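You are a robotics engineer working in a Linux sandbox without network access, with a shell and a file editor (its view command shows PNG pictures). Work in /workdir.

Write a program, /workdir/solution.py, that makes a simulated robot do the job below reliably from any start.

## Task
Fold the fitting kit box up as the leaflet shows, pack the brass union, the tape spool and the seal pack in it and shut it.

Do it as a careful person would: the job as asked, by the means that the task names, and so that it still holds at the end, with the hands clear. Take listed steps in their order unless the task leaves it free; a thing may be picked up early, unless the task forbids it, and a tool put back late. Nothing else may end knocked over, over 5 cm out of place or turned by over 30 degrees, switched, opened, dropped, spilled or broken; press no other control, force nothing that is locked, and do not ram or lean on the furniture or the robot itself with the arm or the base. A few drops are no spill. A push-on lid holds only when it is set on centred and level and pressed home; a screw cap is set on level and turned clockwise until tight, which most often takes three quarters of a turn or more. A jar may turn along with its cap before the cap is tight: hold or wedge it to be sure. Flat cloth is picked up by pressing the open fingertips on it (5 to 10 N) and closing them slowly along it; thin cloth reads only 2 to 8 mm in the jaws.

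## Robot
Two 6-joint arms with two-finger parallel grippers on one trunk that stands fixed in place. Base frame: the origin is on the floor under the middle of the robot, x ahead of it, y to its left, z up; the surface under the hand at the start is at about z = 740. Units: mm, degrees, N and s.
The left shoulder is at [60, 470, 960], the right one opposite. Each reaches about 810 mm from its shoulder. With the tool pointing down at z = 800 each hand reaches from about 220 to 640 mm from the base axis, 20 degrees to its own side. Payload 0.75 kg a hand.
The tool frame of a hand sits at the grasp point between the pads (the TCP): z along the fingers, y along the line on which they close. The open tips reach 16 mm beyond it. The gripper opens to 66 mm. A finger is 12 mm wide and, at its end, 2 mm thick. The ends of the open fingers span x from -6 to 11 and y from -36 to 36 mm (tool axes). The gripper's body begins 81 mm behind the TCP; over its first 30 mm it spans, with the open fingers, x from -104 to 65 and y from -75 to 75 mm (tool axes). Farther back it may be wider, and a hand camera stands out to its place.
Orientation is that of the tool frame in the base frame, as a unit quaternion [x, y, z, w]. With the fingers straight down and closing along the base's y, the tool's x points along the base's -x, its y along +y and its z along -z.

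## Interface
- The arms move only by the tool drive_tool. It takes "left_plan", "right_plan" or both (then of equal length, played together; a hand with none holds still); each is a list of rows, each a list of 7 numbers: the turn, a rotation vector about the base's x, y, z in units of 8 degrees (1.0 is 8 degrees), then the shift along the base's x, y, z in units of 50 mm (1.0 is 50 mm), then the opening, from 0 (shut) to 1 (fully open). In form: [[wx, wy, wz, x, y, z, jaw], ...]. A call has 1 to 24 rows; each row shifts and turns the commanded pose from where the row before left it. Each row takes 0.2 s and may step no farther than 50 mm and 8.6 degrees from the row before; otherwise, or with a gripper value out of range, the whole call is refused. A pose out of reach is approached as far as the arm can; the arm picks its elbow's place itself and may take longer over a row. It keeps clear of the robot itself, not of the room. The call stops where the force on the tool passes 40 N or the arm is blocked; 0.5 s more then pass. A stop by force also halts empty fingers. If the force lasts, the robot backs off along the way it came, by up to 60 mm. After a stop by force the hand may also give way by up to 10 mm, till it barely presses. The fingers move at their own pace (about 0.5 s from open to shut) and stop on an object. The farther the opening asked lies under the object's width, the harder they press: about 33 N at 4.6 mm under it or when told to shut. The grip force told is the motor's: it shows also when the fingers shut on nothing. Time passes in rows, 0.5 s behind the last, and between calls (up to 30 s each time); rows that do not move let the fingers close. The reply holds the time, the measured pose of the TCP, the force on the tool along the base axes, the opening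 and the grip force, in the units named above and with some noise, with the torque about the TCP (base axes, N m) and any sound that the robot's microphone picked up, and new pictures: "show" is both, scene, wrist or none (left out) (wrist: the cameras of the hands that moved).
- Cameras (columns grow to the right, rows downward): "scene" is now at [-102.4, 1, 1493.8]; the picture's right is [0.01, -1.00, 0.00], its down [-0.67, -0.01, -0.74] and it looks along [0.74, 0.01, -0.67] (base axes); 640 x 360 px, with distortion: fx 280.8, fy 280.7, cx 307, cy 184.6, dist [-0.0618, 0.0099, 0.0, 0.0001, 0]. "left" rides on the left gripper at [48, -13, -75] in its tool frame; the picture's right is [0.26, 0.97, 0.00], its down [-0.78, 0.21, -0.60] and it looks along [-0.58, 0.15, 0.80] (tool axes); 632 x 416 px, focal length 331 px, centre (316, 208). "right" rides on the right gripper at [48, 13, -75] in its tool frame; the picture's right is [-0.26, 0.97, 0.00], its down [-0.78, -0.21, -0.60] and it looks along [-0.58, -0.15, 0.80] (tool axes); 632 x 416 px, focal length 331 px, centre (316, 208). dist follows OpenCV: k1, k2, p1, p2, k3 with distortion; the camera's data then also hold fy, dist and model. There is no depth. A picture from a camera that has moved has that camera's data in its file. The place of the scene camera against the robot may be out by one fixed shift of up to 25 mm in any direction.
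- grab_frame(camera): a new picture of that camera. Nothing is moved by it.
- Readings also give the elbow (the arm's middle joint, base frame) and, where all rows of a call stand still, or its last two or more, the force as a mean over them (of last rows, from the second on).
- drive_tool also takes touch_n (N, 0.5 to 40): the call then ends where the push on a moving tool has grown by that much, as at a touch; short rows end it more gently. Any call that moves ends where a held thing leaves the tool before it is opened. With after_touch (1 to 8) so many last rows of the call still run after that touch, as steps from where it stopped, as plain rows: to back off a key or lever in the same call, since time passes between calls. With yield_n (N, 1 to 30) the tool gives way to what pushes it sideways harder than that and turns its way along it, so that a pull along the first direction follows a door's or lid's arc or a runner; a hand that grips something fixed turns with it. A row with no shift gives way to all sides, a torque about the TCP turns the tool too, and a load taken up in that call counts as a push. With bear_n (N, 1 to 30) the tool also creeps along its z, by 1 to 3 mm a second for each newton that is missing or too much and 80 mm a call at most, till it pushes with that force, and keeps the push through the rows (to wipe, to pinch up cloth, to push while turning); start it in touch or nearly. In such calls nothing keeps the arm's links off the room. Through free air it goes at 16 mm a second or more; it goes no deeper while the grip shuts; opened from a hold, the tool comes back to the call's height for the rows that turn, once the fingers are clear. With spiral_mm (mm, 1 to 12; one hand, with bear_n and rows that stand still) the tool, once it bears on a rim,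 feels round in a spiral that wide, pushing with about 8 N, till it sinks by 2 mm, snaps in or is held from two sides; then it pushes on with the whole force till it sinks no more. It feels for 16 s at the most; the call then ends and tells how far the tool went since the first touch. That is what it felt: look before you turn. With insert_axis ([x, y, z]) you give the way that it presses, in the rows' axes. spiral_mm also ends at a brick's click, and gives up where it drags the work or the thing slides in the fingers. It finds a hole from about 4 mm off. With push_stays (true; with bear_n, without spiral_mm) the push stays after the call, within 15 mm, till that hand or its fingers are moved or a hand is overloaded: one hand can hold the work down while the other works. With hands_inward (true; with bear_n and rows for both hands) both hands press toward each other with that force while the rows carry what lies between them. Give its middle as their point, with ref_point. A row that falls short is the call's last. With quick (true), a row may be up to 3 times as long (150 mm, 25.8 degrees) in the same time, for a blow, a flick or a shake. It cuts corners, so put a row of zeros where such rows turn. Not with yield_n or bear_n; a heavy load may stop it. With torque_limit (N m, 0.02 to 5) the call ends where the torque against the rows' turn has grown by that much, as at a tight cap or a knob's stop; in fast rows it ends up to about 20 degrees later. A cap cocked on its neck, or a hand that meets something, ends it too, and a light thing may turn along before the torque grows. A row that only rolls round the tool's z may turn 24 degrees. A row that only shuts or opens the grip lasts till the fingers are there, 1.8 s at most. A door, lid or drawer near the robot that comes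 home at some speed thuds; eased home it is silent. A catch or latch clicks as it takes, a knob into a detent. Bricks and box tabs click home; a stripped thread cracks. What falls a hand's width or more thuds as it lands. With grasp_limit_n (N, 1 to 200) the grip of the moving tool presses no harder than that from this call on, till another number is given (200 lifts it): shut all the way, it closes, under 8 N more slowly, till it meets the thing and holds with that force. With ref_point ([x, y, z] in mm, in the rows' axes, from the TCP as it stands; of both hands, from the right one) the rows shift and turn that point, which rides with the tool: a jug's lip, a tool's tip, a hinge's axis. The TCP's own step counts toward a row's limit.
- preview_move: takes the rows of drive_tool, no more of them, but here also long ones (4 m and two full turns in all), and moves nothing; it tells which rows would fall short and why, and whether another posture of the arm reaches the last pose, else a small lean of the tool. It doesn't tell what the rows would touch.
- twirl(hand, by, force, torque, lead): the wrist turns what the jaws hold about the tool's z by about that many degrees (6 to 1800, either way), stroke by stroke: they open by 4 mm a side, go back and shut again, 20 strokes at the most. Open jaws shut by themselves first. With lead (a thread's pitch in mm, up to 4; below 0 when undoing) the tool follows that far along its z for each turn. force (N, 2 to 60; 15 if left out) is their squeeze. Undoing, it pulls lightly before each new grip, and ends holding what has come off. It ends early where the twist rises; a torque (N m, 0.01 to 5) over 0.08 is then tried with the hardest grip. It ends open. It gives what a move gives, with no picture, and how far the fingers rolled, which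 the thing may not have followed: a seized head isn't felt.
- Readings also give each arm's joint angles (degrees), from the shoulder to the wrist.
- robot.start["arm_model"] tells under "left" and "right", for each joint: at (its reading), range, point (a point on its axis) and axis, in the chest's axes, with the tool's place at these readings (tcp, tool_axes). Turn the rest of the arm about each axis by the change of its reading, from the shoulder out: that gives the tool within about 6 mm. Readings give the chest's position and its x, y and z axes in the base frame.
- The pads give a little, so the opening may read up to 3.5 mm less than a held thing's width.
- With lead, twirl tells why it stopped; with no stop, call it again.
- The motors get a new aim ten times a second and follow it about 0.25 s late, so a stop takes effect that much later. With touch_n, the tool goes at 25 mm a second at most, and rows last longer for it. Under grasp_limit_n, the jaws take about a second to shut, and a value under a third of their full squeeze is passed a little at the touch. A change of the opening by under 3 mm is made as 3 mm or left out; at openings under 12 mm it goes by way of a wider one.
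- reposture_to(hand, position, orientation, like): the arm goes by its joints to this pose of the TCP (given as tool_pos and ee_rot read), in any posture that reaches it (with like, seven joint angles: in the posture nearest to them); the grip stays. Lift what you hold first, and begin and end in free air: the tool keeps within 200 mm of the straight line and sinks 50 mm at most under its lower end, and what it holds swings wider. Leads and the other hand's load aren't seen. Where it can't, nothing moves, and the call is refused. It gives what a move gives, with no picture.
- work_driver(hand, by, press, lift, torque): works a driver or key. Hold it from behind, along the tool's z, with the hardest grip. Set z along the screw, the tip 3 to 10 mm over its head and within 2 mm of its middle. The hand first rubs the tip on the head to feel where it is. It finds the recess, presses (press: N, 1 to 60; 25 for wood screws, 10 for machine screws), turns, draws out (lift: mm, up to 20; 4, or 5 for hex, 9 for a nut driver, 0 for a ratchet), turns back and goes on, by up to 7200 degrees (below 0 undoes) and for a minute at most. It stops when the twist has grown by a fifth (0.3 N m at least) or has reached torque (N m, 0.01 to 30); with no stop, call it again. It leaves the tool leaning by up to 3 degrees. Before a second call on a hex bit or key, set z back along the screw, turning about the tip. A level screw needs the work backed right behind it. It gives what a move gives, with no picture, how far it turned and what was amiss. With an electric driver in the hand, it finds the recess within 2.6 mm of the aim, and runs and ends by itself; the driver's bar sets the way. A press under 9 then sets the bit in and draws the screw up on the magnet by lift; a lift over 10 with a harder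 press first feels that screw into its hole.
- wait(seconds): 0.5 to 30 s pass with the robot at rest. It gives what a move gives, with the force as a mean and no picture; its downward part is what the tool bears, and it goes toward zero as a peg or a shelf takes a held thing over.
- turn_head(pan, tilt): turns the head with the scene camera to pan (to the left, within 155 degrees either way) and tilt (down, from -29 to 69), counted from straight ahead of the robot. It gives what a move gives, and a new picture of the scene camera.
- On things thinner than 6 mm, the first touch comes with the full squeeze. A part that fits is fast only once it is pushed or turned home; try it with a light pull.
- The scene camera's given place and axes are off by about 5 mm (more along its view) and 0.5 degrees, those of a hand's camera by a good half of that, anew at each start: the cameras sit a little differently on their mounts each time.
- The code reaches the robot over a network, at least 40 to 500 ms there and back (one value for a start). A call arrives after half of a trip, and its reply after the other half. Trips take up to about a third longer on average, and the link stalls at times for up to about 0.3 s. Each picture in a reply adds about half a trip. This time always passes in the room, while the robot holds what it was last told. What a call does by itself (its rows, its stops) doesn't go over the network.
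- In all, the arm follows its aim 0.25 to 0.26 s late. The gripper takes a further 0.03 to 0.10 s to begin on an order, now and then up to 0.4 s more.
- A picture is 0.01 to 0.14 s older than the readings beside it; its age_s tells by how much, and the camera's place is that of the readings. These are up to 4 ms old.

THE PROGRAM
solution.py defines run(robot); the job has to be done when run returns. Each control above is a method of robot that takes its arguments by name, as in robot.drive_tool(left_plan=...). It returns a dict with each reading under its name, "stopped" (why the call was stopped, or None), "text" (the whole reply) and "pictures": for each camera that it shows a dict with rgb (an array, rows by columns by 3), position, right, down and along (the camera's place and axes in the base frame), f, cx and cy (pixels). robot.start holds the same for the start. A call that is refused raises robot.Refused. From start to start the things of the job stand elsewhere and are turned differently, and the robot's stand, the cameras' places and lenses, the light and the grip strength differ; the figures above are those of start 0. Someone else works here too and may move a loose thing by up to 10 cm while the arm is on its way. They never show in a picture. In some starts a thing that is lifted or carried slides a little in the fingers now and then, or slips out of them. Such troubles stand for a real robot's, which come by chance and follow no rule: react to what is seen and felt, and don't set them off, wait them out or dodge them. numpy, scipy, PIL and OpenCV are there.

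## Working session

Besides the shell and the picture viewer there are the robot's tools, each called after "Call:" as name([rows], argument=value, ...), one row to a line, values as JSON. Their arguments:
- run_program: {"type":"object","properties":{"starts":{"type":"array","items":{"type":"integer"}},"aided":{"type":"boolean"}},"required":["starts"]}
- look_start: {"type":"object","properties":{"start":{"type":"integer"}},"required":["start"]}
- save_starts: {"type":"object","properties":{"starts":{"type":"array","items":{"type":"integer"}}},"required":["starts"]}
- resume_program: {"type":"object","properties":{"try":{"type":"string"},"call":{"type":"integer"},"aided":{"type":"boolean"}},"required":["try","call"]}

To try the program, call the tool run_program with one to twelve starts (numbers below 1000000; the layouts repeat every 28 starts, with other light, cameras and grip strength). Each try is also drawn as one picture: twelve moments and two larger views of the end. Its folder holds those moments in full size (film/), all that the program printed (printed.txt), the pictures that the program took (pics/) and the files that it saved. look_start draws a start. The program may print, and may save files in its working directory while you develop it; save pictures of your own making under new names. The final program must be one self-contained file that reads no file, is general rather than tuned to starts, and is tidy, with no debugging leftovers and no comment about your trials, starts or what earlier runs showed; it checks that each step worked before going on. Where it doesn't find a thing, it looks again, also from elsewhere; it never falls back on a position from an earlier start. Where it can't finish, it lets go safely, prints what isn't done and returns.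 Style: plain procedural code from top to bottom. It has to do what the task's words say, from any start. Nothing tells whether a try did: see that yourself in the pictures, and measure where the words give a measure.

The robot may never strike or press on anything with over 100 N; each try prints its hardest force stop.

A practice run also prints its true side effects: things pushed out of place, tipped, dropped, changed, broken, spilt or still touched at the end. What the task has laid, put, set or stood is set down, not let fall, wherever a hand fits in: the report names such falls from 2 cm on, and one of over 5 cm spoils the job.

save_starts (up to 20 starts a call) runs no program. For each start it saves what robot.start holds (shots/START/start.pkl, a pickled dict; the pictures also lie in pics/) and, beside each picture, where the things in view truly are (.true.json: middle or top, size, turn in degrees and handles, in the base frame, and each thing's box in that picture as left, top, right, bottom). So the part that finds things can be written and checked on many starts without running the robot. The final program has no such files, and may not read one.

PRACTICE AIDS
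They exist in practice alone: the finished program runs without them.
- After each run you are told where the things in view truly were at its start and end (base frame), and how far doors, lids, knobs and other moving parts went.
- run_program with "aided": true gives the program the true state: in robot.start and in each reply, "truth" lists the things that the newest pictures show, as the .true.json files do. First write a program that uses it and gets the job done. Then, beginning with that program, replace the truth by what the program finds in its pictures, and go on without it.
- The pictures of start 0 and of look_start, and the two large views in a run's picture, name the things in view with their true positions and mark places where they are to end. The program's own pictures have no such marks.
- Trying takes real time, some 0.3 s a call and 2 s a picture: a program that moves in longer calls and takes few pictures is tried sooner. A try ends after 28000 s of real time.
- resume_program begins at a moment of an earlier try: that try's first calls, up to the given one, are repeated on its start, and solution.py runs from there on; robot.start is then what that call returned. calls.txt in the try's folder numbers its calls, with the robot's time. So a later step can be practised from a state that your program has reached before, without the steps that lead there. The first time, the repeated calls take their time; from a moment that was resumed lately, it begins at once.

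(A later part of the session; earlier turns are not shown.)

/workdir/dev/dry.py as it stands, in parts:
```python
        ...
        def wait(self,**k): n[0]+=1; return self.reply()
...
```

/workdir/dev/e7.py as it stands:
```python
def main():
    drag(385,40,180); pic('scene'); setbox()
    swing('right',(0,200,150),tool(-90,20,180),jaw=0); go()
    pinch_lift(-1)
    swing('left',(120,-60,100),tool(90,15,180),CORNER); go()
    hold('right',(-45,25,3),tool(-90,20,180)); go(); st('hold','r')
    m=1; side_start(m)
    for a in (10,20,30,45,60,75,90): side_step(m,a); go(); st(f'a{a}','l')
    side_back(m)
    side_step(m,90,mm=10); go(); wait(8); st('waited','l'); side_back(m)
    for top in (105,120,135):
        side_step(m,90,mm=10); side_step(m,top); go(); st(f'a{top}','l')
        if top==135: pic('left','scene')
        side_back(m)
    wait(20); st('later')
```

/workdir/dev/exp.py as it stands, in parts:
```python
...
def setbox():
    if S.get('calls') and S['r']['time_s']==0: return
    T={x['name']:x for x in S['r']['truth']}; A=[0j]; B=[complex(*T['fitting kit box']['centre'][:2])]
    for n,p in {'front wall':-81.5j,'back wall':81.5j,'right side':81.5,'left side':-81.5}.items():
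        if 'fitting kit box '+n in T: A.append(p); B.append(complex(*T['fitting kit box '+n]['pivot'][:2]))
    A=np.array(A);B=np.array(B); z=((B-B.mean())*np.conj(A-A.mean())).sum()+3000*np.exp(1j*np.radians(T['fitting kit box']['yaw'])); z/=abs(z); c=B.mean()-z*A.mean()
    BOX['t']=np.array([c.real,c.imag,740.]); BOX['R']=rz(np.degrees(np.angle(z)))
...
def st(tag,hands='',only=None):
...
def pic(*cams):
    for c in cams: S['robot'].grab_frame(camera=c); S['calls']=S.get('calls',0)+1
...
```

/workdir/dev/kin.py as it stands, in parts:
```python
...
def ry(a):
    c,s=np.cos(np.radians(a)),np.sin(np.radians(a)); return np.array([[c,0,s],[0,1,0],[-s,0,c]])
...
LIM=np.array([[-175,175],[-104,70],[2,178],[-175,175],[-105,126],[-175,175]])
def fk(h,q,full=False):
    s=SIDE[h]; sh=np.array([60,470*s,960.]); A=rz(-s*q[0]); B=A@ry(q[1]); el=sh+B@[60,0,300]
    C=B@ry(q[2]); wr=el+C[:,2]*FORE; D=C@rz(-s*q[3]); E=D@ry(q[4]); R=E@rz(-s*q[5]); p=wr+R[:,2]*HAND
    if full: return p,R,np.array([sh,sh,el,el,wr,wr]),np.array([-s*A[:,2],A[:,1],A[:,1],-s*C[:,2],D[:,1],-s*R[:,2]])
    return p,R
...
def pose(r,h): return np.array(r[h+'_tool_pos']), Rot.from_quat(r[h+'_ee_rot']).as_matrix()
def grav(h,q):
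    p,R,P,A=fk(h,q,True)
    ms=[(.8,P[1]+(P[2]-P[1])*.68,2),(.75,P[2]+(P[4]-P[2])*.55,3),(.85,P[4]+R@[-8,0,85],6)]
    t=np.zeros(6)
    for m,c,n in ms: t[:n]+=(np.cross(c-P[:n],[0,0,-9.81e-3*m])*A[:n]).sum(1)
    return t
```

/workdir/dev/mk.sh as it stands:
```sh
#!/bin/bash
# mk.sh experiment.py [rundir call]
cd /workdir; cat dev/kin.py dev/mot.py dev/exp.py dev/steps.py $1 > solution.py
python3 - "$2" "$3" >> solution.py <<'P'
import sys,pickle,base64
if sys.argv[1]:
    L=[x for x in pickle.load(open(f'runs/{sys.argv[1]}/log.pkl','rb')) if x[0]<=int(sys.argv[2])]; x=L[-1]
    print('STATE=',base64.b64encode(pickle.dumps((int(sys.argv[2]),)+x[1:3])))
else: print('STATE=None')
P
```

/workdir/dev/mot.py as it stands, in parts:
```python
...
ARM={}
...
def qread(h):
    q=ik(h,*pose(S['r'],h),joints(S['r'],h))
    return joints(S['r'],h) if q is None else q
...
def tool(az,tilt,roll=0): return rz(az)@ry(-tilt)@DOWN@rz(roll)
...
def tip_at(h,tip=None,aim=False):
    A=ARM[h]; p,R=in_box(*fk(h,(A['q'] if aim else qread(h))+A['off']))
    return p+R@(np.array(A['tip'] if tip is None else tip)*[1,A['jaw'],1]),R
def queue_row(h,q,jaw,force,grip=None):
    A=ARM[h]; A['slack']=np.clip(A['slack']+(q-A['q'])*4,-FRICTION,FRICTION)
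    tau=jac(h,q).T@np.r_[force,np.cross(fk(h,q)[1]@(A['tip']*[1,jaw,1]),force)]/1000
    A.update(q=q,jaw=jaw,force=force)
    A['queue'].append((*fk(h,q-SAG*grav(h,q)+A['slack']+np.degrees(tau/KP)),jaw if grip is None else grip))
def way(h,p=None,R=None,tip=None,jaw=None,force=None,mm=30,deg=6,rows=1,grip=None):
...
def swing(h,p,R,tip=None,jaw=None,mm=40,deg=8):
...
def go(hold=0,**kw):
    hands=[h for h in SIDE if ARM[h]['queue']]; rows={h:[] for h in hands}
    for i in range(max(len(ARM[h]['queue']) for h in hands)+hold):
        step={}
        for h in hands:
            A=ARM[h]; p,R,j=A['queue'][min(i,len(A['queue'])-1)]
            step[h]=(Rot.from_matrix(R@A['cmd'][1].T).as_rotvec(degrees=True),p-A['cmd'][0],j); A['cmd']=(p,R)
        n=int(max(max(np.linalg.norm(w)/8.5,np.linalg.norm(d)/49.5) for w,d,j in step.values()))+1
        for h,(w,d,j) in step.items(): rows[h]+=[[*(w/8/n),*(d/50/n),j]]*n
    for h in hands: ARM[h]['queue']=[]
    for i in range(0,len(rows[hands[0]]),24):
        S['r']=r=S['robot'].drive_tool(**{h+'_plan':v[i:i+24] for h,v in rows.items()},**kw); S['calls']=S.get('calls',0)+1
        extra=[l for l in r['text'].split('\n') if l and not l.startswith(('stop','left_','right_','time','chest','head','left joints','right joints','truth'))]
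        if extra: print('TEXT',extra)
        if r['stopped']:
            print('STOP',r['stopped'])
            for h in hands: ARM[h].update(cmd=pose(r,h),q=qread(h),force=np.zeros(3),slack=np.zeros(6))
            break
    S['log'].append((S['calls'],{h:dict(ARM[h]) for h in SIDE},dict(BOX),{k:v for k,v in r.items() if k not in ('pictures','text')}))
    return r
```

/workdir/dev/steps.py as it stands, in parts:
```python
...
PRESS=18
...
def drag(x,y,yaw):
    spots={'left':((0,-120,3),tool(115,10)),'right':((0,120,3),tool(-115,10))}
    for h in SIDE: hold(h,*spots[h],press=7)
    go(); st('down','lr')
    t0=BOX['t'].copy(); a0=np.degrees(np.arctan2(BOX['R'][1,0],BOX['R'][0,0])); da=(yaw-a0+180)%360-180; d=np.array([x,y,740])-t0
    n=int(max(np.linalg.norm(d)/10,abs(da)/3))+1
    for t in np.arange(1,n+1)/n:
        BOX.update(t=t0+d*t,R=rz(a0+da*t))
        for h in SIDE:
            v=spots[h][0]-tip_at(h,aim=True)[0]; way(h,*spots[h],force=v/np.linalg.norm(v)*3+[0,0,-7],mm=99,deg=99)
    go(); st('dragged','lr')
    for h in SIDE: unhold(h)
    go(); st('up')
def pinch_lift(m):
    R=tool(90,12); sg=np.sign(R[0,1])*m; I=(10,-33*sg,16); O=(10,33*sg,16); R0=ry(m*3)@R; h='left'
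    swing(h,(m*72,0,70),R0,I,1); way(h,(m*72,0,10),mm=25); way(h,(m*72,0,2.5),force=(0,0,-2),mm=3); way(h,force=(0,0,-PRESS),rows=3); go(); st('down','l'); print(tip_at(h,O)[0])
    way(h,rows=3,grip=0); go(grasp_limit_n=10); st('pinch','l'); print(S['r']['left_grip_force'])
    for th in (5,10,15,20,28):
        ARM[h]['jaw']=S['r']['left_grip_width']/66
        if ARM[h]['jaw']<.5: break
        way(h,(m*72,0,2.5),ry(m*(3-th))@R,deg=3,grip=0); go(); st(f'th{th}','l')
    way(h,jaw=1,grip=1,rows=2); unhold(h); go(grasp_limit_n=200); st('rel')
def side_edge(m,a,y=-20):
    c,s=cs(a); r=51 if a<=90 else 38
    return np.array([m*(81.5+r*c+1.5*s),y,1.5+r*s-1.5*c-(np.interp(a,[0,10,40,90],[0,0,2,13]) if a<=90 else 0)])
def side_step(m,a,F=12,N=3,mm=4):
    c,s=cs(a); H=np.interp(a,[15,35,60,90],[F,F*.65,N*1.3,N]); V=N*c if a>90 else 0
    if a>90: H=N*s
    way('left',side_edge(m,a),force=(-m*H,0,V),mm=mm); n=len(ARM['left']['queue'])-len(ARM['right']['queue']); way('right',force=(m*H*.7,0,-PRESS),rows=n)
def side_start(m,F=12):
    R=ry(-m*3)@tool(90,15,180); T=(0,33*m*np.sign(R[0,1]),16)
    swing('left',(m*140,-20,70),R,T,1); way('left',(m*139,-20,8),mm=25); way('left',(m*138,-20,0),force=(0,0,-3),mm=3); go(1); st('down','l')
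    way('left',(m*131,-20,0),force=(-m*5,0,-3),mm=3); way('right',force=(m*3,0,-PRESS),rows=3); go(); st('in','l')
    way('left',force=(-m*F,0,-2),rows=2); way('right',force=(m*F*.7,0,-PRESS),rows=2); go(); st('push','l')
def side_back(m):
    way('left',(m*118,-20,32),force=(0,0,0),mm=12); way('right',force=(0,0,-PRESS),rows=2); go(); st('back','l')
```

Call:
run_program(starts=[13], aided=true)

```text
start 13: the program ran to its end; ended at 106 s after 37 calls; force stops 0; side effects: kit box is still touched; picture: runs/015_start13/film.png
truly, at the start (base frame, mm): fitting kit box middle [434.0, 18.0, 741.0], turned -168.0 degrees; brass union middle [547.0, 306.0, 752.0], turned -64.0 degrees; fitting kit box inside top [435.0, 16.0, 743.0], turned -168.0 degrees; tape spool middle [466.0, 386.0, 749.0], turned 74.0 degrees; seal pack middle [347.0, -353.0, 751.0], turned 55.0 degrees; fitting kit box right back ear middle [351.0, -109.0, 741.0], turned to 0.0 degrees (shut 90.0, open 0.0); fitting kit box right front ear middle [308.0, 101.0, 741.0], turned to -0.0 degrees (shut 90.0, open 0.0); fitting kit box right lid wing middle [383.0, -210.0, 741.0], turned to 0.0 degrees (shut 90.0, open 0.0); fitting kit box inner wall middle [401.0, 179.0, 741.0], turned to -0.0 degrees (shut 90.0, open 0.0); fitting kit box wall top middle [407.0, 151.0, 741.0], turned to -0.0 degrees (shut 90.0, open 0.0); fitting kit box right side middle [329.0, -4.0, 741.0], turned to -0.0 degrees (shut 90.0, open 0.0); fitting kit box front wall middle [412.0, 123.0, 741.0], turned to -0.0 degrees (shut 90.0, open 0.0); fitting kit box back wall middle [456.0, -87.0, 741.0], turned to -0.0 degrees (shut 90.0, open 0.0); fitting kit box lid middle [477.0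, -187.0, 741.0], turned to 0.0 degrees (shut 90.0, open 0.0); fitting kit box left front ear middle [517.0, 145.0, 741.0], turned to -0.0 degrees (shut 90.0, open 0.0); fitting kit box lid flap middle [497.0, -283.0, 741.0], turned to 0.0 degrees (shut 90.0, open 0.0)
truly, at the end (base frame, mm): fitting kit box middle [404.0, 34.0, 741.0], turned -173.0 degrees; fitting kit box inside top [405.0, 32.0, 743.0], turned -173.0 degrees; tape spool middle [466.0, 386.0, 749.0], turned 74.0 degrees; seal pack middle [347.0, -353.0, 751.0], turned 55.0 degrees; fitting kit box right side middle [298.0, 21.0, 742.0], turned to 0.1 degrees (shut 90.0, open 0.0); fitting kit box left side middle [511.0, 47.0, 742.0], turned to 0.2 degrees (shut 90.0, open 0.0); fitting kit box back wall middle [418.0, -73.0, 741.0], turned to 0.1 degrees (shut 90.0, open 0.0); fitting kit box left back ear middle [524.0, -59.0, 742.0], turned to 0.4 degrees (shut 90.0, open 0.0); fitting kit box right front ear middle [285.0, 127.0, 742.0], turned to 0.3 degrees (shut 90.0, open 0.0); fitting kit box front wall middle [391.0, 140.0, 742.0], turned to 0.1 degrees (shut 90.0, open 0.0); fitting kit box right back ear middle [311.0, -85.0, 742.0], turned to 0.3 degrees (shut 90.0, open 0.0); fitting kit box wall top middle [387.0, 169.0, 742.0], turned to 0.4 degrees (shut 90.0, open 0.0); fitting kit box left front ear middle [497.0, 154.0, 742.0], turned to 0.0 degrees (shut 90.0, open 0.0); fitting kit box inner wall middle [384.0, 197.0, 742.0], turned to -0.0 degrees (shut 90.0, open 0.0); fitting kit box lid middle [430.0, -174.0, 742.0], turned to -0.1 degrees (shut 90.0, open 0.0); fitting kit box left lid wing middle [527.0, -165.0, 742.0], turned to 0.1 degrees (shut 90.0, open 0.0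)
truly, parts that move: fitting kit box right back ear turns from 90 (shut) to 0 (open) degrees: 0 at the start, 0 to 0.3 on the way, 0.3 at the end; fitting kit box right front ear turns from 90 (shut) to 0 (open) degrees: -0 at the start, -0 to 0.3 on the way, 0.3 at the end; fitting kit box right lid wing turns from 90 (shut) to 0 (open) degrees: 0 at the start, 0 to 0.1 on the way, 0.1 at the end; fitting kit box inner wall turns from 90 (shut) to 0 (open) degrees: -0 at the start, -0 to -0 on the way, -0 at the end; fitting kit box wall top turns from 90 (shut) to 0 (open) degrees: -0 at the start, -0 to 0.6 on the way, 0.4 at the end; fitting kit box right side turns from 90 (shut) to 0 (open) degrees: -0 at the start, -0 to 0.1 on the way, 0.1 at the end; fitting kit box front wall turns from 90 (shut) to 0 (open) degrees: -0 at the start, -0.1 to 0.3 on the way, 0.1 at the end; fitting kit box back wall turns from 90 (shut) to 0 (open) degrees: -0 at the start, -0 to 0.1 on the way, 0.1 at the end
-119.5 2.5] e[2 0 -1] r[0 -0 -0] F[-6 7 4] g0 r:[ -5.6 122.3 4.5] e[-6 2 1] r[-0 0 -0] F[-9 -4 5] g0 box[-18 6 1] 7 t0
#3 up box[-17 6 2] 6 t0
TEXT ['left hand out of reach, approached as far as the arm can: row 16 (row 16: joint 2 at its end (1 is at the shoulder); short by 12.0 mm and 1.0 degrees)']
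#6 down l:[-71.7 -0.2 2. ] e[0 -0 -0] r[0 1 -1] F[-6 7 17] g65
[-137.6    0.5   -0.8]
#7 pinch l:[-71.7 -0.1 2. ] e[0 -0 -0] r[1 0 -1] F[-6 8 19] g58 box[-3 0 1] -1 t0
7.8
#8 th5 l:[-73.9 -2.3 2. ] e[-2 -2 -0] r[0 0 0] F[-11 13 7] g57 ls=6
#9 th10 l:[-73.9 -3.2 2.3] e[-2 -3 -0] r[0 0 0] F[-12 12 7] g56 ls=10
#10 th15 l:[-66.9 -3.9 0.6] e[5 -4 -2] r[-0 -0 -1] F[-3 2 9] g39 box[1 -1 1] 1 t0 ls=0
#11 th20 l:[-62.6 -3. -1.9] e[9 -3 -4] r[-1 -1 -1] F[-1 3 7] g6 box[-2 -1 1] 0 t0
#12 rel box[-1 2 2] 0 t0
#14 hold r:[-43.9 24.9 5.2] e[1 -0 2] r[-0 0 1] F[9 7 26] g0 box[-2 1 1] 0 t0
#15 down l:[138.1 -20.5 7.3] e[0 -1 7] r[-2 -1 -0] F[5 -9 6] g66 box[-2 1 1] 0 t0
#16 in l:[116.5 -22. 7.3] e[-14 -2 7] r[-1 -0 1] F[4 -7 3] g66 box[-2 1 1] 0 t0
#17 push l:[ 95.1 -27.7 8.2] e[-36 -8 8] r[-1 1 3] F[3 -5 0] g66 box[-2 1 1] 0 t0
#18 a10 l:[ 93.1 -23.5 23.4] e[-39 -3 15] r[-0 1 3] F[-4 7 -5] g66 box[-2 1 1] 0 t0
#19 a20 l:[ 93.4 -24.9 29.3] e[-37 -5 12] r[-0 1 3] F[0 -1 -5] g66 box[-2 1 1] 0 t0
#20 a30 l:[ 93.5 -25.1 36.5] e[-33 -5 12] r[-1 1 3] F[-0 -1 -6] g66 box[-2 1 1] 0 t0
#21 a45 l:[ 94.2 -23.3 44.3] e[-24 -3 11] r[-1 1 2] F[-1 -1 -5] g66 box[-2 1 1] 0 t0
#22 a60 l:[ 95.1 -20.4 50.8] e[-13 -0 12] r[-1 0 1] F[3 -3 -2] g66 box[-2 1 1] 0 t0
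#23 a75 l:[ 84.2 -19. 52.5] e[-12 1 12] r[-1 0 1] F[7 -8 1] g66 box[-2 1 1] 0 t0
#24 a90 l:[ 73.2 -18.9 50.7] e[-10 1 11] r[-1 0 1] F[7 -8 1] g66 box[-2 1 1] 0 t0
#25 back l:[117.8 -16.5 41.7] e[-0 4 10] r[-1 -0 -0] F[-5 7 -4] g66 box[-2 1 1] 0 t0
#27 waited l:[ 70.1 -18.8 51.6] e[-13 1 12] r[-1 -0 0] F[4 -5 1] g66 box[-2 1 1] 0 t0
#28 back l:[116.2 -16.8 41.5] e[-2 3 9] r[-1 -1 -0] F[-5 9 -4] g66 box[-2 1 1] 0 t0
#29 a105 l:[ 65.1 -19.2 49.4] e[-8 1 11] r[-1 -0 0] F[6 -8 3] g66 box[-2 1 1] 0 t0
#30 back l:[115.9 -16. 42.8] e[-2 4 11] r[-1 -0 -0] F[-5 9 -4] g66 box[-2 1 1] 0 t0
#31 a120 l:[ 55.1 -20.3 44.6] e[-9 -0 9] r[-1 -0 0] F[7 -9 2] g66 box[-2 1 1] 0 t0
#32 back l:[117.4 -16.9 42.6] e[-1 3 11] r[-2 -1 -0] F[-6 10 -4] g66 box[-2 1 1] 0 t0
#33 a135 l:[ 49.2 -20.3 38.4] e[-6 -0 9] r[-1 -0 -0] F[5 -8 3] g66 box[-2 1 1] 0 t0
#36 back l:[116.5 -16.8 41.3] e[-2 3 9] r[-1 -0 -0] F[-6 9 -4] g66 box[-2 0 1] 0 t0
#37 later box[-2 0 1] 0 t0
```

```bash
cd /workdir && python3 - <<'E'
s=open('/workdir/dev/mot.py').read()
s=s.replace("    A.update(q=q,jaw=jaw,force=force)\n","    if (q<LIM[:,0]+1).any() or (q>LIM[:,1]-1).any(): raise ValueError(f'{h} joint limit {q}')\n    A.update(q=q,jaw=jaw,force=force)\n")
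open('/workdir/dev/mot.py','w').write(s)
s=open('/workdir/dev/steps.py').read()
s=s.replace("press=7","press=13").replace("*3+[0,0,-7]","*4+[0,0,-13]").replace("R=tool(90,12)","R=tool(90,20)").replace("swing(h,(m*72,0,70),R0,I,1)","swing(h,(m*72,0,50),R0,I,1)")
open('/workdir/dev/steps.py','w').write(s)
s=open('/workdir/dev/e7.py').read()
s=s.replace("    pinch_lift(-1)\n","")
open('/workdir/dev/e7.py','w').write(s)
E
dev/mk.sh dev/e7.py; python3 dev/dry.py 2>&1 | tail -1
```

```text
dry ok 30 calls
```

Call:
run_program(starts=[13], aided=true)

```text
start 13: the program ran to its end; ended at 86 s after 30 calls; force stops 0; side effects: kit box is still touched; picture: runs/016_start13/film.png
truly, at the start (base frame, mm): fitting kit box middle [434.0, 18.0, 741.0], turned -168.0 degrees; brass union middle [547.0, 306.0, 752.0], turned -64.0 degrees; fitting kit box inside top [435.0, 16.0, 743.0], turned -168.0 degrees; tape spool middle [466.0, 386.0, 749.0], turned 74.0 degrees; seal pack middle [347.0, -353.0, 751.0], turned 55.0 degrees; fitting kit box right back ear middle [351.0, -109.0, 741.0], turned to 0.0 degrees (shut 90.0, open 0.0); fitting kit box right front ear middle [308.0, 101.0, 741.0], turned to -0.0 degrees (shut 90.0, open 0.0); fitting kit box right lid wing middle [383.0, -210.0, 741.0], turned to 0.0 degrees (shut 90.0, open 0.0); fitting kit box inner wall middle [401.0, 179.0, 741.0], turned to -0.0 degrees (shut 90.0, open 0.0); fitting kit box wall top middle [407.0, 151.0, 741.0], turned to -0.0 degrees (shut 90.0, open 0.0); fitting kit box right side middle [329.0, -4.0, 741.0], turned to -0.0 degrees (shut 90.0, open 0.0); fitting kit box front wall middle [412.0, 123.0, 741.0], turned to -0.0 degrees (shut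 90.0, open 0.0); fitting kit box back wall middle [456.0, -87.0, 741.0], turned to -0.0 degrees (shut 90.0, open 0.0); fitting kit box lid middle [477.0, -187.0, 741.0], turned to 0.0 degrees (shut 90.0, open 0.0); fitting kit box left front ear middle [517.0, 145.0, 741.0], turned to -0.0 degrees (shut 90.0, open 0.0); fitting kit box lid flap middle [497.0, -283.0, 741.0], turned to 0.0 degrees (shut 90.0, open 0.0)
truly, at the end (base frame, mm): fitting kit box middle [398.0, 35.0, 741.0], turned -175.0 degrees; fitting kit box inside top [399.0, 34.0, 743.0], turned -175.0 degrees; tape spool middle [466.0, 386.0, 749.0], turned 74.0 degrees; seal pack middle [347.0, -353.0, 751.0], turned 55.0 degrees; fitting kit box right side middle [292.0, 26.0, 742.0], turned to 0.1 degrees (shut 90.0, open 0.0); fitting kit box left side middle [505.0, 45.0, 742.0], turned to 0.2 degrees (shut 90.0, open 0.0); fitting kit box back wall middle [408.0, -71.0, 741.0], turned to 0.1 degrees (shut 90.0, open 0.0); fitting kit box right front ear middle [282.0, 133.0, 742.0], turned to 0.0 degrees (shut 90.0, open 0.0); fitting kit box left back ear middle [515.0, -61.0, 742.0], turned to 0.1 degrees (shut 90.0, open 0.0); fitting kit box front wall middle [389.0, 142.0, 742.0], turned to 0.1 degrees (shut 90.0, open 0.0); fitting kit box right back ear middle [301.0, -80.0, 742.0], turned to 0.1 degrees (shut 90.0, open 0.0); fitting kit box wall top middle [386.0, 171.0, 742.0], turned to 1.2 degrees (shut 90.0, open 0.0); fitting kit box left front ear middle [495.0, 152.0, 742.0], turned to -0.0 degrees (shut 90.0, open 0.0); fitting kit box inner wall middle [384.0, 199.0, 742.0], turned to -0.0 degrees (shut 90.0, open 0.0); fitting kit box lid middle [417.0, -173.0, 742.0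], turned to -0.1 degrees (shut 90.0, open 0.0); fitting kit box left lid wing middle [514.0, -168.0, 742.0], turned to 0.1 degrees (shut 90.0, open 0.0)
truly, parts that move: fitting kit box right back ear turns from 90 (shut) to 0 (open) degrees: 0 at the start, 0 to 0.1 on the way, 0.1 at the end; fitting kit box right front ear turns from 90 (shut) to 0 (open) degrees: -0 at the start, -0 to -0 on the way, 0 at the end; fitting kit box right lid wing turns from 90 (shut) to 0 (open) degrees: 0 at the start, 0 to 0.2 on the way, 0.2 at the end; fitting kit box inner wall turns from 90 (shut) to 0 (open) degrees: -0 at the start, -0 to -0 on the way, -0 at the end; fitting kit box wall top turns from 90 (shut) to 0 (open) degrees: -0 at the start, -0 to 1.3 on the way, 1.2 at the end; fitting kit box right side turns from 90 (shut) to 0 (open) degrees: -0 at the start, -0 to 0.1 on the way, 0.1 at the end; fitting kit box front wall turns from 90 (shut) to 0 (open) degrees: -0 at the start, -0.1 to 0.1 on the way, 0.1 at the end; fitting kit box back wall turns from 90 (shut) to 0 (open) degrees: -0 at the start, -0 to 0.1 on the way, 0.1 at the end
#1 down l:[ 0.7 -121. 1.9] e[1 -1 -1] r[-0 -0 -0] F[1 1 22] g0 r:[ 0.4 119.8 4.6] e[0 -0 2] r[-0 0 0] F[9 5 23] g0
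#2 dragged l:[ 2.2 -119.5 2.3] e[2 0 -1] r[0 0 0] F[-7 6 9] g0 r:[ -8.8 124.5 4.3] e[-9 4 1] r[-0 0 -1] F[-11 -3 10] g0 box[-13 6 1] 5 t0 wt=1
#3 up box[-13 6 2] 5 t0
#7 hold r:[-44.9 26.3 5.4] e[0 1 2] r[0 0 0] F[11 10 28] g0
#8 down l:[139.5 -20.9 6.2] e[2 -1 6] r[-0 -0 0] F[8 -14 21] g64
#9 in l:[132.8 -15.2 5.7] e[2 5 6] r[1 0 -1] F[11 -8 16] g64
#10 push l:[110.3 -18.2 5. ] e[-21 2 5] r[2 2 1] F[6 -2 4] g65
#11 a10 l:[ 96.7 -25.5 11. ] e[-35 -6 2] r[1 2 3] F[-4 6 -6] g66
#12 a20 l:[ 95.8 -25.7 18.9] e[-34 -6 2] r[1 2 3] F[-1 2 -6] g66
#13 a30 l:[ 97.2 -26.2 24.7] e[-29 -6 0] r[1 1 3] F[0 -2 -5] g66
#14 a45 l:[ 97.6 -25. 32.1] e[-21 -5 -1] r[0 1 2] F[1 -0 -5] g66
#15 a60 l:[ 97.5 -23.4 36.9] e[-11 -3 -2] r[0 1 1] F[4 -2 -1] g66
#16 a75 l:[ 87.3 -22.2 40.8] e[-9 -2 0] r[0 1 1] F[5 -8 2] g66
#17 a90 l:[ 75.2 -22.6 39.7] e[-8 -3 0] r[0 1 1] F[6 -8 2] g66
#18 back l:[117.9 -20.3 30. ] e[-0 -0 -2] r[-0 0 -0] F[-5 9 -4] g66
#20 waited l:[ 73.8 -21.6 39.8] e[-9 -2 0] r[0 1 0] F[5 -4 1] g66
#21 back l:[117.3 -19. 29.9] e[-1 1 -2] r[-0 -0 -0] F[-5 9 -4] g66
#22 a105 l:[ 65.8 -23.2 36.9] e[-7 -3 -2] r[-0 0 1] F[6 -7 1] g66
#23 back l:[118.6 -19.5 29.7] e[1 0 -2] r[0 0 -0] F[-5 9 -5] g66
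#24 a120 l:[ 56.8 -23.7 33.3] e[-7 -4 -2] r[-0 0 1] F[7 -8 2] g66
#25 back l:[119.3 -19.7 29.8] e[1 0 -2] r[0 0 -0] F[-5 8 -4] g66
#26 a135 l:[ 50.6 -23. 25.7] e[-5 -3 -4] r[-0 0 0] F[8 -8 2] g66
#29 back l:[117.7 -20.3 29.5] e[-0 -0 -3] r[-0 0 -0] F[-6 8 -5] g66
#30 later
```

```bash
cd /workdir && python3 - <<'E'
s=open('/workdir/dev/steps.py').read()
s=s.replace("R=ry(-m*3)@tool(90,15,180)","R=ry(m*5)@tool(90,15,180)")
open('/workdir/dev/steps.py','w').write(s)
E
cat > dev/e7.py <<'E'
def main():
    setbox()
    m=1
    for F in (14,14,17):
        side_start(m,F)
        for a in (5,10,15,20,25,30,40):
            side_step(m,a,F); go(); st(f'a{a}','l')
            if tip_at('left')[0][0]<side_edge(m,a)[0]-8: break
        else: break
        way('left',(m*125,-20,40),force=(0,0,0),mm=12); way('right',force=(0,0,-PRESS),rows=2); go(); st('back'); setbox()
    else: return
    for a in (50,60,75,90): side_step(m,a); go(); st(f'a{a}','l')
    side_back(m)
    side_step(m,90,mm=10); go(); wait(8); st('waited','l'); side_back(m)
    for top in (105,120,135):
        side_step(m,90,mm=10); side_step(m,top); go(); st(f'a{top}','l')
        if top==135: pic('left','scene')
        side_back(m)
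    wait(20); st('later')
E
dev/mk.sh dev/e7.py 016_start13 7; python3 dev/dry.py 2>&1 | tail -1
```

```text
dry ok 27 calls
```

Call:
resume_program(try="016_start13", call=7, aided=true)

```text
start 13: the program ran to its end; ended at 107 s after 38 calls; force stops 0; side effects: kit box is still touched; picture: runs/017_start13/film.png
truly, at the start (base frame, mm): fitting kit box middle [434.0, 18.0, 741.0], turned -168.0 degrees; brass union middle [547.0, 306.0, 752.0], turned -64.0 degrees; fitting kit box inside top [435.0, 16.0, 743.0], turned -168.0 degrees; tape spool middle [466.0, 386.0, 749.0], turned 74.0 degrees; seal pack middle [347.0, -353.0, 751.0], turned 55.0 degrees; fitting kit box right back ear middle [351.0, -109.0, 741.0], turned to 0.0 degrees (shut 90.0, open 0.0); fitting kit box right front ear middle [308.0, 101.0, 741.0], turned to -0.0 degrees (shut 90.0, open 0.0); fitting kit box right lid wing middle [383.0, -210.0, 741.0], turned to 0.0 degrees (shut 90.0, open 0.0); fitting kit box inner wall middle [401.0, 179.0, 741.0], turned to -0.0 degrees (shut 90.0, open 0.0); fitting kit box wall top middle [407.0, 151.0, 741.0], turned to -0.0 degrees (shut 90.0, open 0.0); fitting kit box right side middle [329.0, -4.0, 741.0], turned to -0.0 degrees (shut 90.0, open 0.0); fitting kit box front wall middle [412.0, 123.0, 741.0], turned to -0.0 degrees (shut 90.0, open 0.0); fitting kit box back wall middle [456.0, -87.0, 741.0], turned to -0.0 degrees (shut 90.0, open 0.0); fitting kit box lid middle [477.0, -187.0, 741.0], turned to 0.0 degrees (shut 90.0, open 0.0); fitting kit box left front ear middle [517.0, 145.0, 741.0], turned to -0.0 degrees (shut 90.0, open 0.0); fitting kit box lid flap middle [497.0,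 -283.0, 741.0], turned to 0.0 degrees (shut 90.0, open 0.0)
truly, at the end (base frame, mm): fitting kit box middle [400.0, 37.0, 741.0], turned -176.0 degrees; brass union middle [547.0, 306.0, 752.0], turned -64.0 degrees; fitting kit box inside top [400.0, 35.0, 743.0], turned -176.0 degrees; tape spool middle [466.0, 386.0, 749.0], turned 74.0 degrees; seal pack middle [347.0, -353.0, 751.0], turned 55.0 degrees; fitting kit box right side middle [310.0, 31.0, 765.0], turned to 68.6 degrees (shut 90.0, open 0.0); fitting kit box left side middle [507.0, 44.0, 742.0], turned to 0.2 degrees (shut 90.0, open 0.0); fitting kit box right front ear middle [303.0, 138.0, 765.0], turned to 0.0 degrees (shut 90.0, open 0.0); fitting kit box back wall middle [407.0, -70.0, 742.0], turned to 0.2 degrees (shut 90.0, open 0.0); fitting kit box left back ear middle [514.0, -62.0, 742.0], turned to 0.2 degrees (shut 90.0, open 0.0); fitting kit box front wall middle [393.0, 144.0, 742.0], turned to 0.1 degrees (shut 90.0, open 0.0); fitting kit box right back ear middle [317.0, -75.0, 765.0], turned to 0.1 degrees (shut 90.0, open 0.0); fitting kit box wall top middle [391.0, 173.0, 742.0], turned to 1.2 degrees (shut 90.0, open 0.0); fitting kit box left front ear middle [500.0, 152.0, 742.0], turned to -0.0 degrees (shut 90.0, open 0.0); fitting kit box inner wall middle [389.0, 201.0, 742.0], turned to -0.0 degrees (shut 90.0, open 0.0); fitting kit box lid middle [414.0, -172.0, 742.0], turned to -0.2 degrees (shut 90.0, open 0.0)
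truly, parts that move: fitting kit box right back ear turns from 90 (shut) to 0 (open) degrees: 0 at the start, 0 to 0.1 on the way, 0.1 at the end; fitting kit box right front ear turns from 90 (shut) to 0 (open) degrees: -0 at the start, -0 to -0 on the way, 0 at the end; fitting kit box right lid wing turns from 90 (shut) to 0 (open) degrees: 0 at the start, 0 to 0.2 on the way, 0.2 at the end; fitting kit box inner wall turns from 90 (shut) to 0 (open) degrees: -0 at the start, -0 to -0 on the way, -0 at the end; fitting kit box wall top turns from 90 (shut) to 0 (open) degrees: -0 at the start, -0 to 1.3 on the way, 1.2 at the end; fitting kit box right side turns from 90 (shut) to 0 (open) degrees: -0 at the start, -0 to 130.1 on the way, 68.6 at the end; fitting kit box front wall turns from 90 (shut) to 0 (open) degrees: -0 at the start, -0.1 to 0.1 on the way, 0.1 at the end; fitting kit box back wall turns from 90 (shut) to 0 (open) degrees: -0 at the start, -0 to 0.2 on the way, 0.2 at the end
#8 down l:[141.4 -22. 0.4] e[3 -2 0] r[-0 0 -1] F[5 -9 16] g66 wt=1
#9 in l:[137.4 -20.4 0.5] e[6 -0 1] r[-1 0 -1] F[12 -13 16] g66
#10 push l:[132.1 -19.4 0.6] e[1 1 1] r[-0 0 -0] F[17 -7 8] g66
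#11 a5 l:[131.8 -20.4 1.9] e[-1 -0 -3] r[-0 0 -0] F[8 9 -7] g66 rs=2
#12 a10 l:[131. -21.5 4.6] e[-1 -1 -4] r[-0 0 -0] F[9 9 -7] g66 rs=5
#13 a15 l:[130.1 -22. 8.3] e[-1 -2 -5] r[-1 0 -0] F[12 2 -7] g66 box[-1 -2 1] -1 t0 rs=9
#14 a20 l:[129.5 -22.5 11.5] e[-0 -2 -5] r[-1 0 -0] F[13 0 -8] g66 box[-1 -2 1] -1 t0 rs=13
#15 a25 l:[129.1 -23. 13.6] e[1 -3 -7] r[-1 0 -0] F[12 -1 -8] g66 box[-1 -2 1] -1 t0 rs=15
#16 a30 l:[127.3 -23.4 18.4] e[1 -3 -6] r[-1 -0 -0] F[12 -2 -8] g66 box[-1 -2 1] -1 t0 rs=20
#17 a40 l:[ 94.5 -27.5 31.7] e[-27 -8 1] r[0 1 2] F[1 -1 -4] g66 box[-1 -2 1] -1 t0 rs=4
#18 back box[-1 -2 1] -1 t0
#19 down l:[137.1 -20.6 0.5] e[-1 -1 1] r[-0 0 -0] F[3 -10 13] g66
#20 in l:[134.7 -19.8 0.4] e[4 0 0] r[-0 -0 -1] F[9 -8 7] g66
#21 push l:[131.2 -19.5 0.5] e[0 0 1] r[-0 0 -1] F[15 -4 11] g66
#22 a5 l:[131.3 -19.6 2.7] e[-1 0 -2] r[-0 0 -0] F[10 7 -5] g66 rs=7
#23 a10 l:[130.4 -20.1 7.1] e[-2 -0 -2] r[-0 0 0] F[11 6 -4] g66 rs=12
#24 a15 l:[129.6 -20. 10.7] e[-2 -0 -2] r[-0 0 0] F[14 -0 -6] g66 rs=16
#25 a20 l:[128.6 -20.4 14.6] e[-1 -0 -2] r[-0 0 -0] F[13 0 -6] g66 rs=20
#26 a25 l:[127.3 -20.5 18.1] e[-1 -0 -3] r[-0 0 -0] F[12 1 -7] g66 rs=24
#27 a30 l:[125.4 -20.3 21.7] e[-1 -0 -3] r[-0 0 -0] F[9 0 -6] g66 rs=29
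#28 a40 l:[119.9 -20.5 30.2] e[-2 -1 -1] r[0 0 -0] F[9 0 -7] g66 rs=40
#29 a50 l:[117.4 -20.5 33.1] e[2 -0 -2] r[-0 0 -0] F[8 -3 -5] g66 rs=45
#30 a60 l:[115.1 -20.5 35.2] e[7 -1 -3] r[-0 0 -1] F[10 -7 -1] g66 rs=48
#31 a75 l:[102.6 -17.5 40. ] e[6 2 -1] r[-0 -0 -0] F[11 -8 4] g66 rs=65
#32 a90 l:[ 86.2 -17.1 39.7] e[3 3 0] r[-0 0 -0] F[9 -7 4] g66 rs=84
#33 back l:[118.3 -20.4 29.9] e[0 -0 -2] r[-0 0 -0] F[-4 8 -4] g66 rs=44
#35 waited l:[ 85. -18.8 38.8] e[2 1 -1] r[-0 0 -0] F[7 -5 4] g66 rs=85
#36 back l:[116.4 -20.7 30.7] e[-2 -1 -1] r[-0 0 -0] F[-5 8 -5] g66 rs=49
#37 a105 l:[ 76.9 -18.9 37.1] e[4 1 -1] r[-0 -0 -0] F[10 -9 3] g66 rs=98
#38 back l:[118.8 -20.9 29.8] e[1 -1 -2] r[-0 -0 -0] F[-5 8 -5] g66 rs=52
#39 a120 l:[ 68.2 -18.1 33.7] e[4 2 -1] r[-0 -0 -1] F[9 -9 4] g66 rs=113
#40 back l:[117.2 -20.2 30.8] e[-1 -0 -1] r[-0 0 -0] F[-5 8 -5] g66 rs=58
#41 a135 l:[ 60.5 -18.2 28. ] e[5 2 -1] r[-0 0 -1] F[9 -7 5] g66 rs=130
#44 back l:[118.5 -20.4 29.1] e[1 -0 -3] r[-0 0 -0] F[-5 8 -4] g66 rs=69
#45 later
```

```bash
cd /workdir && cat > dev/e7.py <<'E'
def main():
    setbox(); m=1
    def back():
        way('left',(m*75,-20,62),force=(0,0,0),mm=10); way('left',(m*118,-20,62),mm=20); way('right',force=(0,0,-PRESS),rows=2); go(); st('back','l')
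    way('left',(118,-20,35),jaw=.5,rows=3)
    for top in (130,145,160,170,180):
        way('left',(118,-20,35),jaw=.5,rows=3)
        side_step(m,90,mm=10); side_step(m,125,mm=8); go(); way('left',jaw=0,rows=2)
        for a in range(130,top+1,10): side_step(m,a,N=4)
        side_step(m,top,N=4); go(); st(f'a{top}','l')
        if top==180: pic('scene')
        back()
    wait(20); st('later')
    way('left',(118,-20,35),jaw=.5,rows=3)
    side_step(m,90,mm=10); side_step(m,125,mm=8); go(); way('left',jaw=0,rows=2)
    for a in range(130,181,10): side_step(m,a,N=4)
    go(); wait(15); st('held','l'); back()
E
dev/mk.sh dev/e7.py 017_start13 45; python3 dev/dry.py 2>&1 | tail -12
```

```text
call 8 hands 17@8 low 54 platform 74 reach 567 q1 60 q4 33
call 9 hands 20@0 low 54 platform 49 reach 567 q1 60 q4 34
call 10 hands 24@9 low 54 platform 38 reach 567 q1 60 q4 32
call 11 hands 14@10 low 54 platform 74 reach 567 q1 60 q4 32
call 12 hands 17@0 low 54 platform 49 reach 567 q1 60 q4 33
call 13 hands 24@9 low 54 platform 38 reach 567 q1 60 q4 32
call 14 hands 12@13 low 54 platform 74 reach 567 q1 60 q4 32
call 16 hands 15@0 low 54 platform 49 reach 567 q1 60 q4 32
call 18 hands 24@9 low 54 platform 38 reach 567 q1 60 q4 32
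call 19 hands 12@12 low 54 platform 74 reach 567 q1 60 q4 32
call 21 hands 15@0 low 54 platform 49 reach 567 q1 60 q4 32
dry ok 21 calls
```

Call:
resume_program(try="017_start13", call=45, aided=true)

```text
start 13: the program ran to its end; ended at 195 s after 21 calls; force stops 0; side effects: kit box is still touched; picture: runs/018_start13/film.png
truly, at the start (base frame, mm): fitting kit box middle [434.0, 18.0, 741.0], turned -168.0 degrees; brass union middle [547.0, 306.0, 752.0], turned -64.0 degrees; fitting kit box inside top [435.0, 16.0, 743.0], turned -168.0 degrees; tape spool middle [466.0, 386.0, 749.0], turned 74.0 degrees; seal pack middle [347.0, -353.0, 751.0], turned 55.0 degrees; fitting kit box right back ear middle [351.0, -109.0, 741.0], turned to 0.0 degrees (shut 90.0, open 0.0); fitting kit box right front ear middle [308.0, 101.0, 741.0], turned to -0.0 degrees (shut 90.0, open 0.0); fitting kit box right lid wing middle [383.0, -210.0, 741.0], turned to 0.0 degrees (shut 90.0, open 0.0); fitting kit box inner wall middle [401.0, 179.0, 741.0], turned to -0.0 degrees (shut 90.0, open 0.0); fitting kit box wall top middle [407.0, 151.0, 741.0], turned to -0.0 degrees (shut 90.0, open 0.0); fitting kit box right side middle [329.0, -4.0, 741.0], turned to -0.0 degrees (shut 90.0, open 0.0); fitting kit box front wall middle [412.0, 123.0, 741.0], turned to -0.0 degrees (shut 90.0, open 0.0); fitting kit box back wall middle [456.0, -87.0, 741.0], turned to -0.0 degrees (shut 90.0, open 0.0); fitting kit box lid middle [477.0, -187.0, 741.0], turned to 0.0 degrees (shut 90.0, open 0.0); fitting kit box left front ear middle [517.0, 145.0, 741.0], turned to -0.0 degrees (shut 90.0, open 0.0); fitting kit box lid flap middle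 [497.0, -283.0, 741.0], turned to 0.0 degrees (shut 90.0, open 0.0)
truly, at the end (base frame, mm): fitting kit box middle [401.0, 38.0, 741.0], turned -178.0 degrees; brass union middle [547.0, 306.0, 752.0], turned -64.0 degrees; fitting kit box inside top [401.0, 37.0, 743.0], turned -178.0 degrees; tape spool middle [466.0, 386.0, 749.0], turned 74.0 degrees; seal pack middle [347.0, -353.0, 751.0], turned 55.0 degrees; fitting kit box right side middle [312.0, 35.0, 766.0], turned to 72.7 degrees (shut 90.0, open 0.0); fitting kit box left side middle [508.0, 43.0, 742.0], turned to 1.2 degrees (shut 90.0, open 0.0); fitting kit box back wall middle [406.0, -69.0, 741.0], turned to 0.1 degrees (shut 90.0, open 0.0); fitting kit box left back ear middle [513.0, -64.0, 742.0], turned to 0.2 degrees (shut 90.0, open 0.0); fitting kit box right front ear middle [307.0, 142.0, 766.0], turned to -1.1 degrees (shut 90.0, open 0.0); fitting kit box right back ear middle [317.0, -72.0, 766.0], turned to -1.1 degrees (shut 90.0, open 0.0); fitting kit box front wall middle [397.0, 146.0, 742.0], turned to 0.3 degrees (shut 90.0, open 0.0); fitting kit box left front ear middle [504.0, 150.0, 742.0], turned to 0.1 degrees (shut 90.0, open 0.0); fitting kit box wall top middle [396.0, 174.0, 742.0], turned to 0.8 degrees (shut 90.0, open 0.0); fitting kit box lid middle [410.0, -171.0, 742.0], turned to -0.1 degrees (shut 90.0, open 0.0); fitting kit box left lid wing middle [507.0, -170.0, 742.0], turned to 0.2 degrees (shut 90.0, open 0.0)
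truly, parts that move: fitting kit box right back ear turns from 90 (shut) to 0 (open) degrees: 0 at the start, -1.3 to 0.1 on the way, -1.1 at the end; fitting kit box right front ear turns from 90 (shut) to 0 (open) degrees: -0 at the start, -1.5 to -0 on the way, -1.1 at the end; fitting kit box right lid wing turns from 90 (shut) to 0 (open) degrees: 0 at the start, 0 to 0.1 on the way, 0.1 at the end; fitting kit box inner wall turns from 90 (shut) to 0 (open) degrees: -0 at the start, -0.1 to -0 on the way, -0.1 at the end; fitting kit box wall top turns from 90 (shut) to 0 (open) degrees: -0 at the start, -0 to 1.3 on the way, 0.8 at the end; fitting kit box right side turns from 90 (shut) to 0 (open) degrees: -0 at the start, -0 to 131.7 on the way, 72.7 at the end; fitting kit box front wall turns from 90 (shut) to 0 (open) degrees: -0 at the start, -0 to 0.4 on the way, 0.3 at the end; fitting kit box back wall turns from 90 (shut) to 0 (open) degrees: -0 at the start, -0 to 0.2 on the way, 0.1 at the end
#47 a130 l:[ 49.9 -19.3 35.2] e[-8 1 4] r[1 1 1] F[5 -8 11] g6 rs=132 rfe=-1 rbe=-1 wt=1
STOP stopped in row 7 (left hand): the held thing left the tool; the commanded pose is now the measured one
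#48 back l:[119.6 -20.1 61. ] e[0 0 0] r[0 0 0] F[1 -2 0] g0 box[-2 -1 1] -1 t0 rs=62 ls=1
#50 a145 l:[ 44.7 -17.8 31.2] e[-7 2 7] r[1 1 0] F[6 -7 5] g0 box[-2 -1 1] -1 t0 rs=73
#51 back l:[116.4 -13.1 71.4] e[-2 7 9] r[1 1 -0] F[-5 8 -3] g0 box[-2 -1 1] -1 t0
#53 a160 l:[ 42.4 -16.8 21.7] e[-4 3 6] r[1 1 0] F[6 -7 2] g0
#54 back l:[115.9 -13.7 72.3] e[-2 6 10] r[1 1 -0] F[-5 9 -4] g0
#56 a170 l:[ 42.7 -17. 14. ] e[-2 3 4] r[1 0 -0] F[6 -7 3] g0
#57 back l:[115.3 -13.7 71.2] e[-3 6 9] r[1 1 -0] F[-6 8 -3] g0
#59 a180 l:[ 44.9 -17. 6.6] e[1 3 4] r[1 0 -0] F[6 -7 4] g0 box[-1 -1 1] -2 t0
#61 back l:[116. -12.7 71.7] e[-2 7 10] r[1 1 -0] F[-5 8 -4] g0 box[-1 -1 1] -2 t0
#62 later box[-1 -1 1] -2 t0
#65 held l:[ 42.8 -14.4 7.9] e[-1 6 5] r[1 0 -0] F[3 -2 2] g0 box[-1 -1 1] -2 t0
#66 back l:[116.7 -12.9 71.4] e[-1 7 9] r[1 1 0] F[-5 8 -2] g0 box[-1 -1 1] -2 t0
```

```bash
cd /workdir && python3 - <<'E'
s=open('/workdir/dev/mot.py').read()
s=s.replace("for h in hands: ARM[h].update(cmd=pose(r,h),q=qread(h),force=np.zeros(3),slack=np.zeros(6))","for h in hands: q=qread(h); ARM[h].update(cmd=fk(h,q-SAG*grav(h,q)),q=q,force=np.zeros(3),slack=np.zeros(6))")
open('/workdir/dev/mot.py','w').write(s)
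E
cat > dev/e7.py <<'E'
def main():
    setbox(); m=1
    def back():
        way('left',(m*75,-20,62),force=(0,0,0),mm=10); way('left',(m*118,-20,62),mm=20); way('left',(118,-20,33)); way('right',force=(0,0,-PRESS),rows=2); go(); st('back','l')
    def fold(top):
        side_step(m,91,mm=8); side_step(m,110,mm=6)
        for a in range(120,top+1,10): side_step(m,a,N=4.5)
        side_step(m,top,N=4.5); go()
    way('left',(125,-20,33),jaw=0,rows=4); go()
    for top in (145,160,170,180):
        fold(top); st(f'a{top}','l')
        if top==180: pic('scene')
        back()
    wait(20); st('later')
    fold(180); wait(15); st('held','l'); back()
E
dev/mk.sh dev/e7.py 017_start13 45; python3 dev/dry.py 2>&1 | tail -1
```

```text
dry ok 14 calls
```

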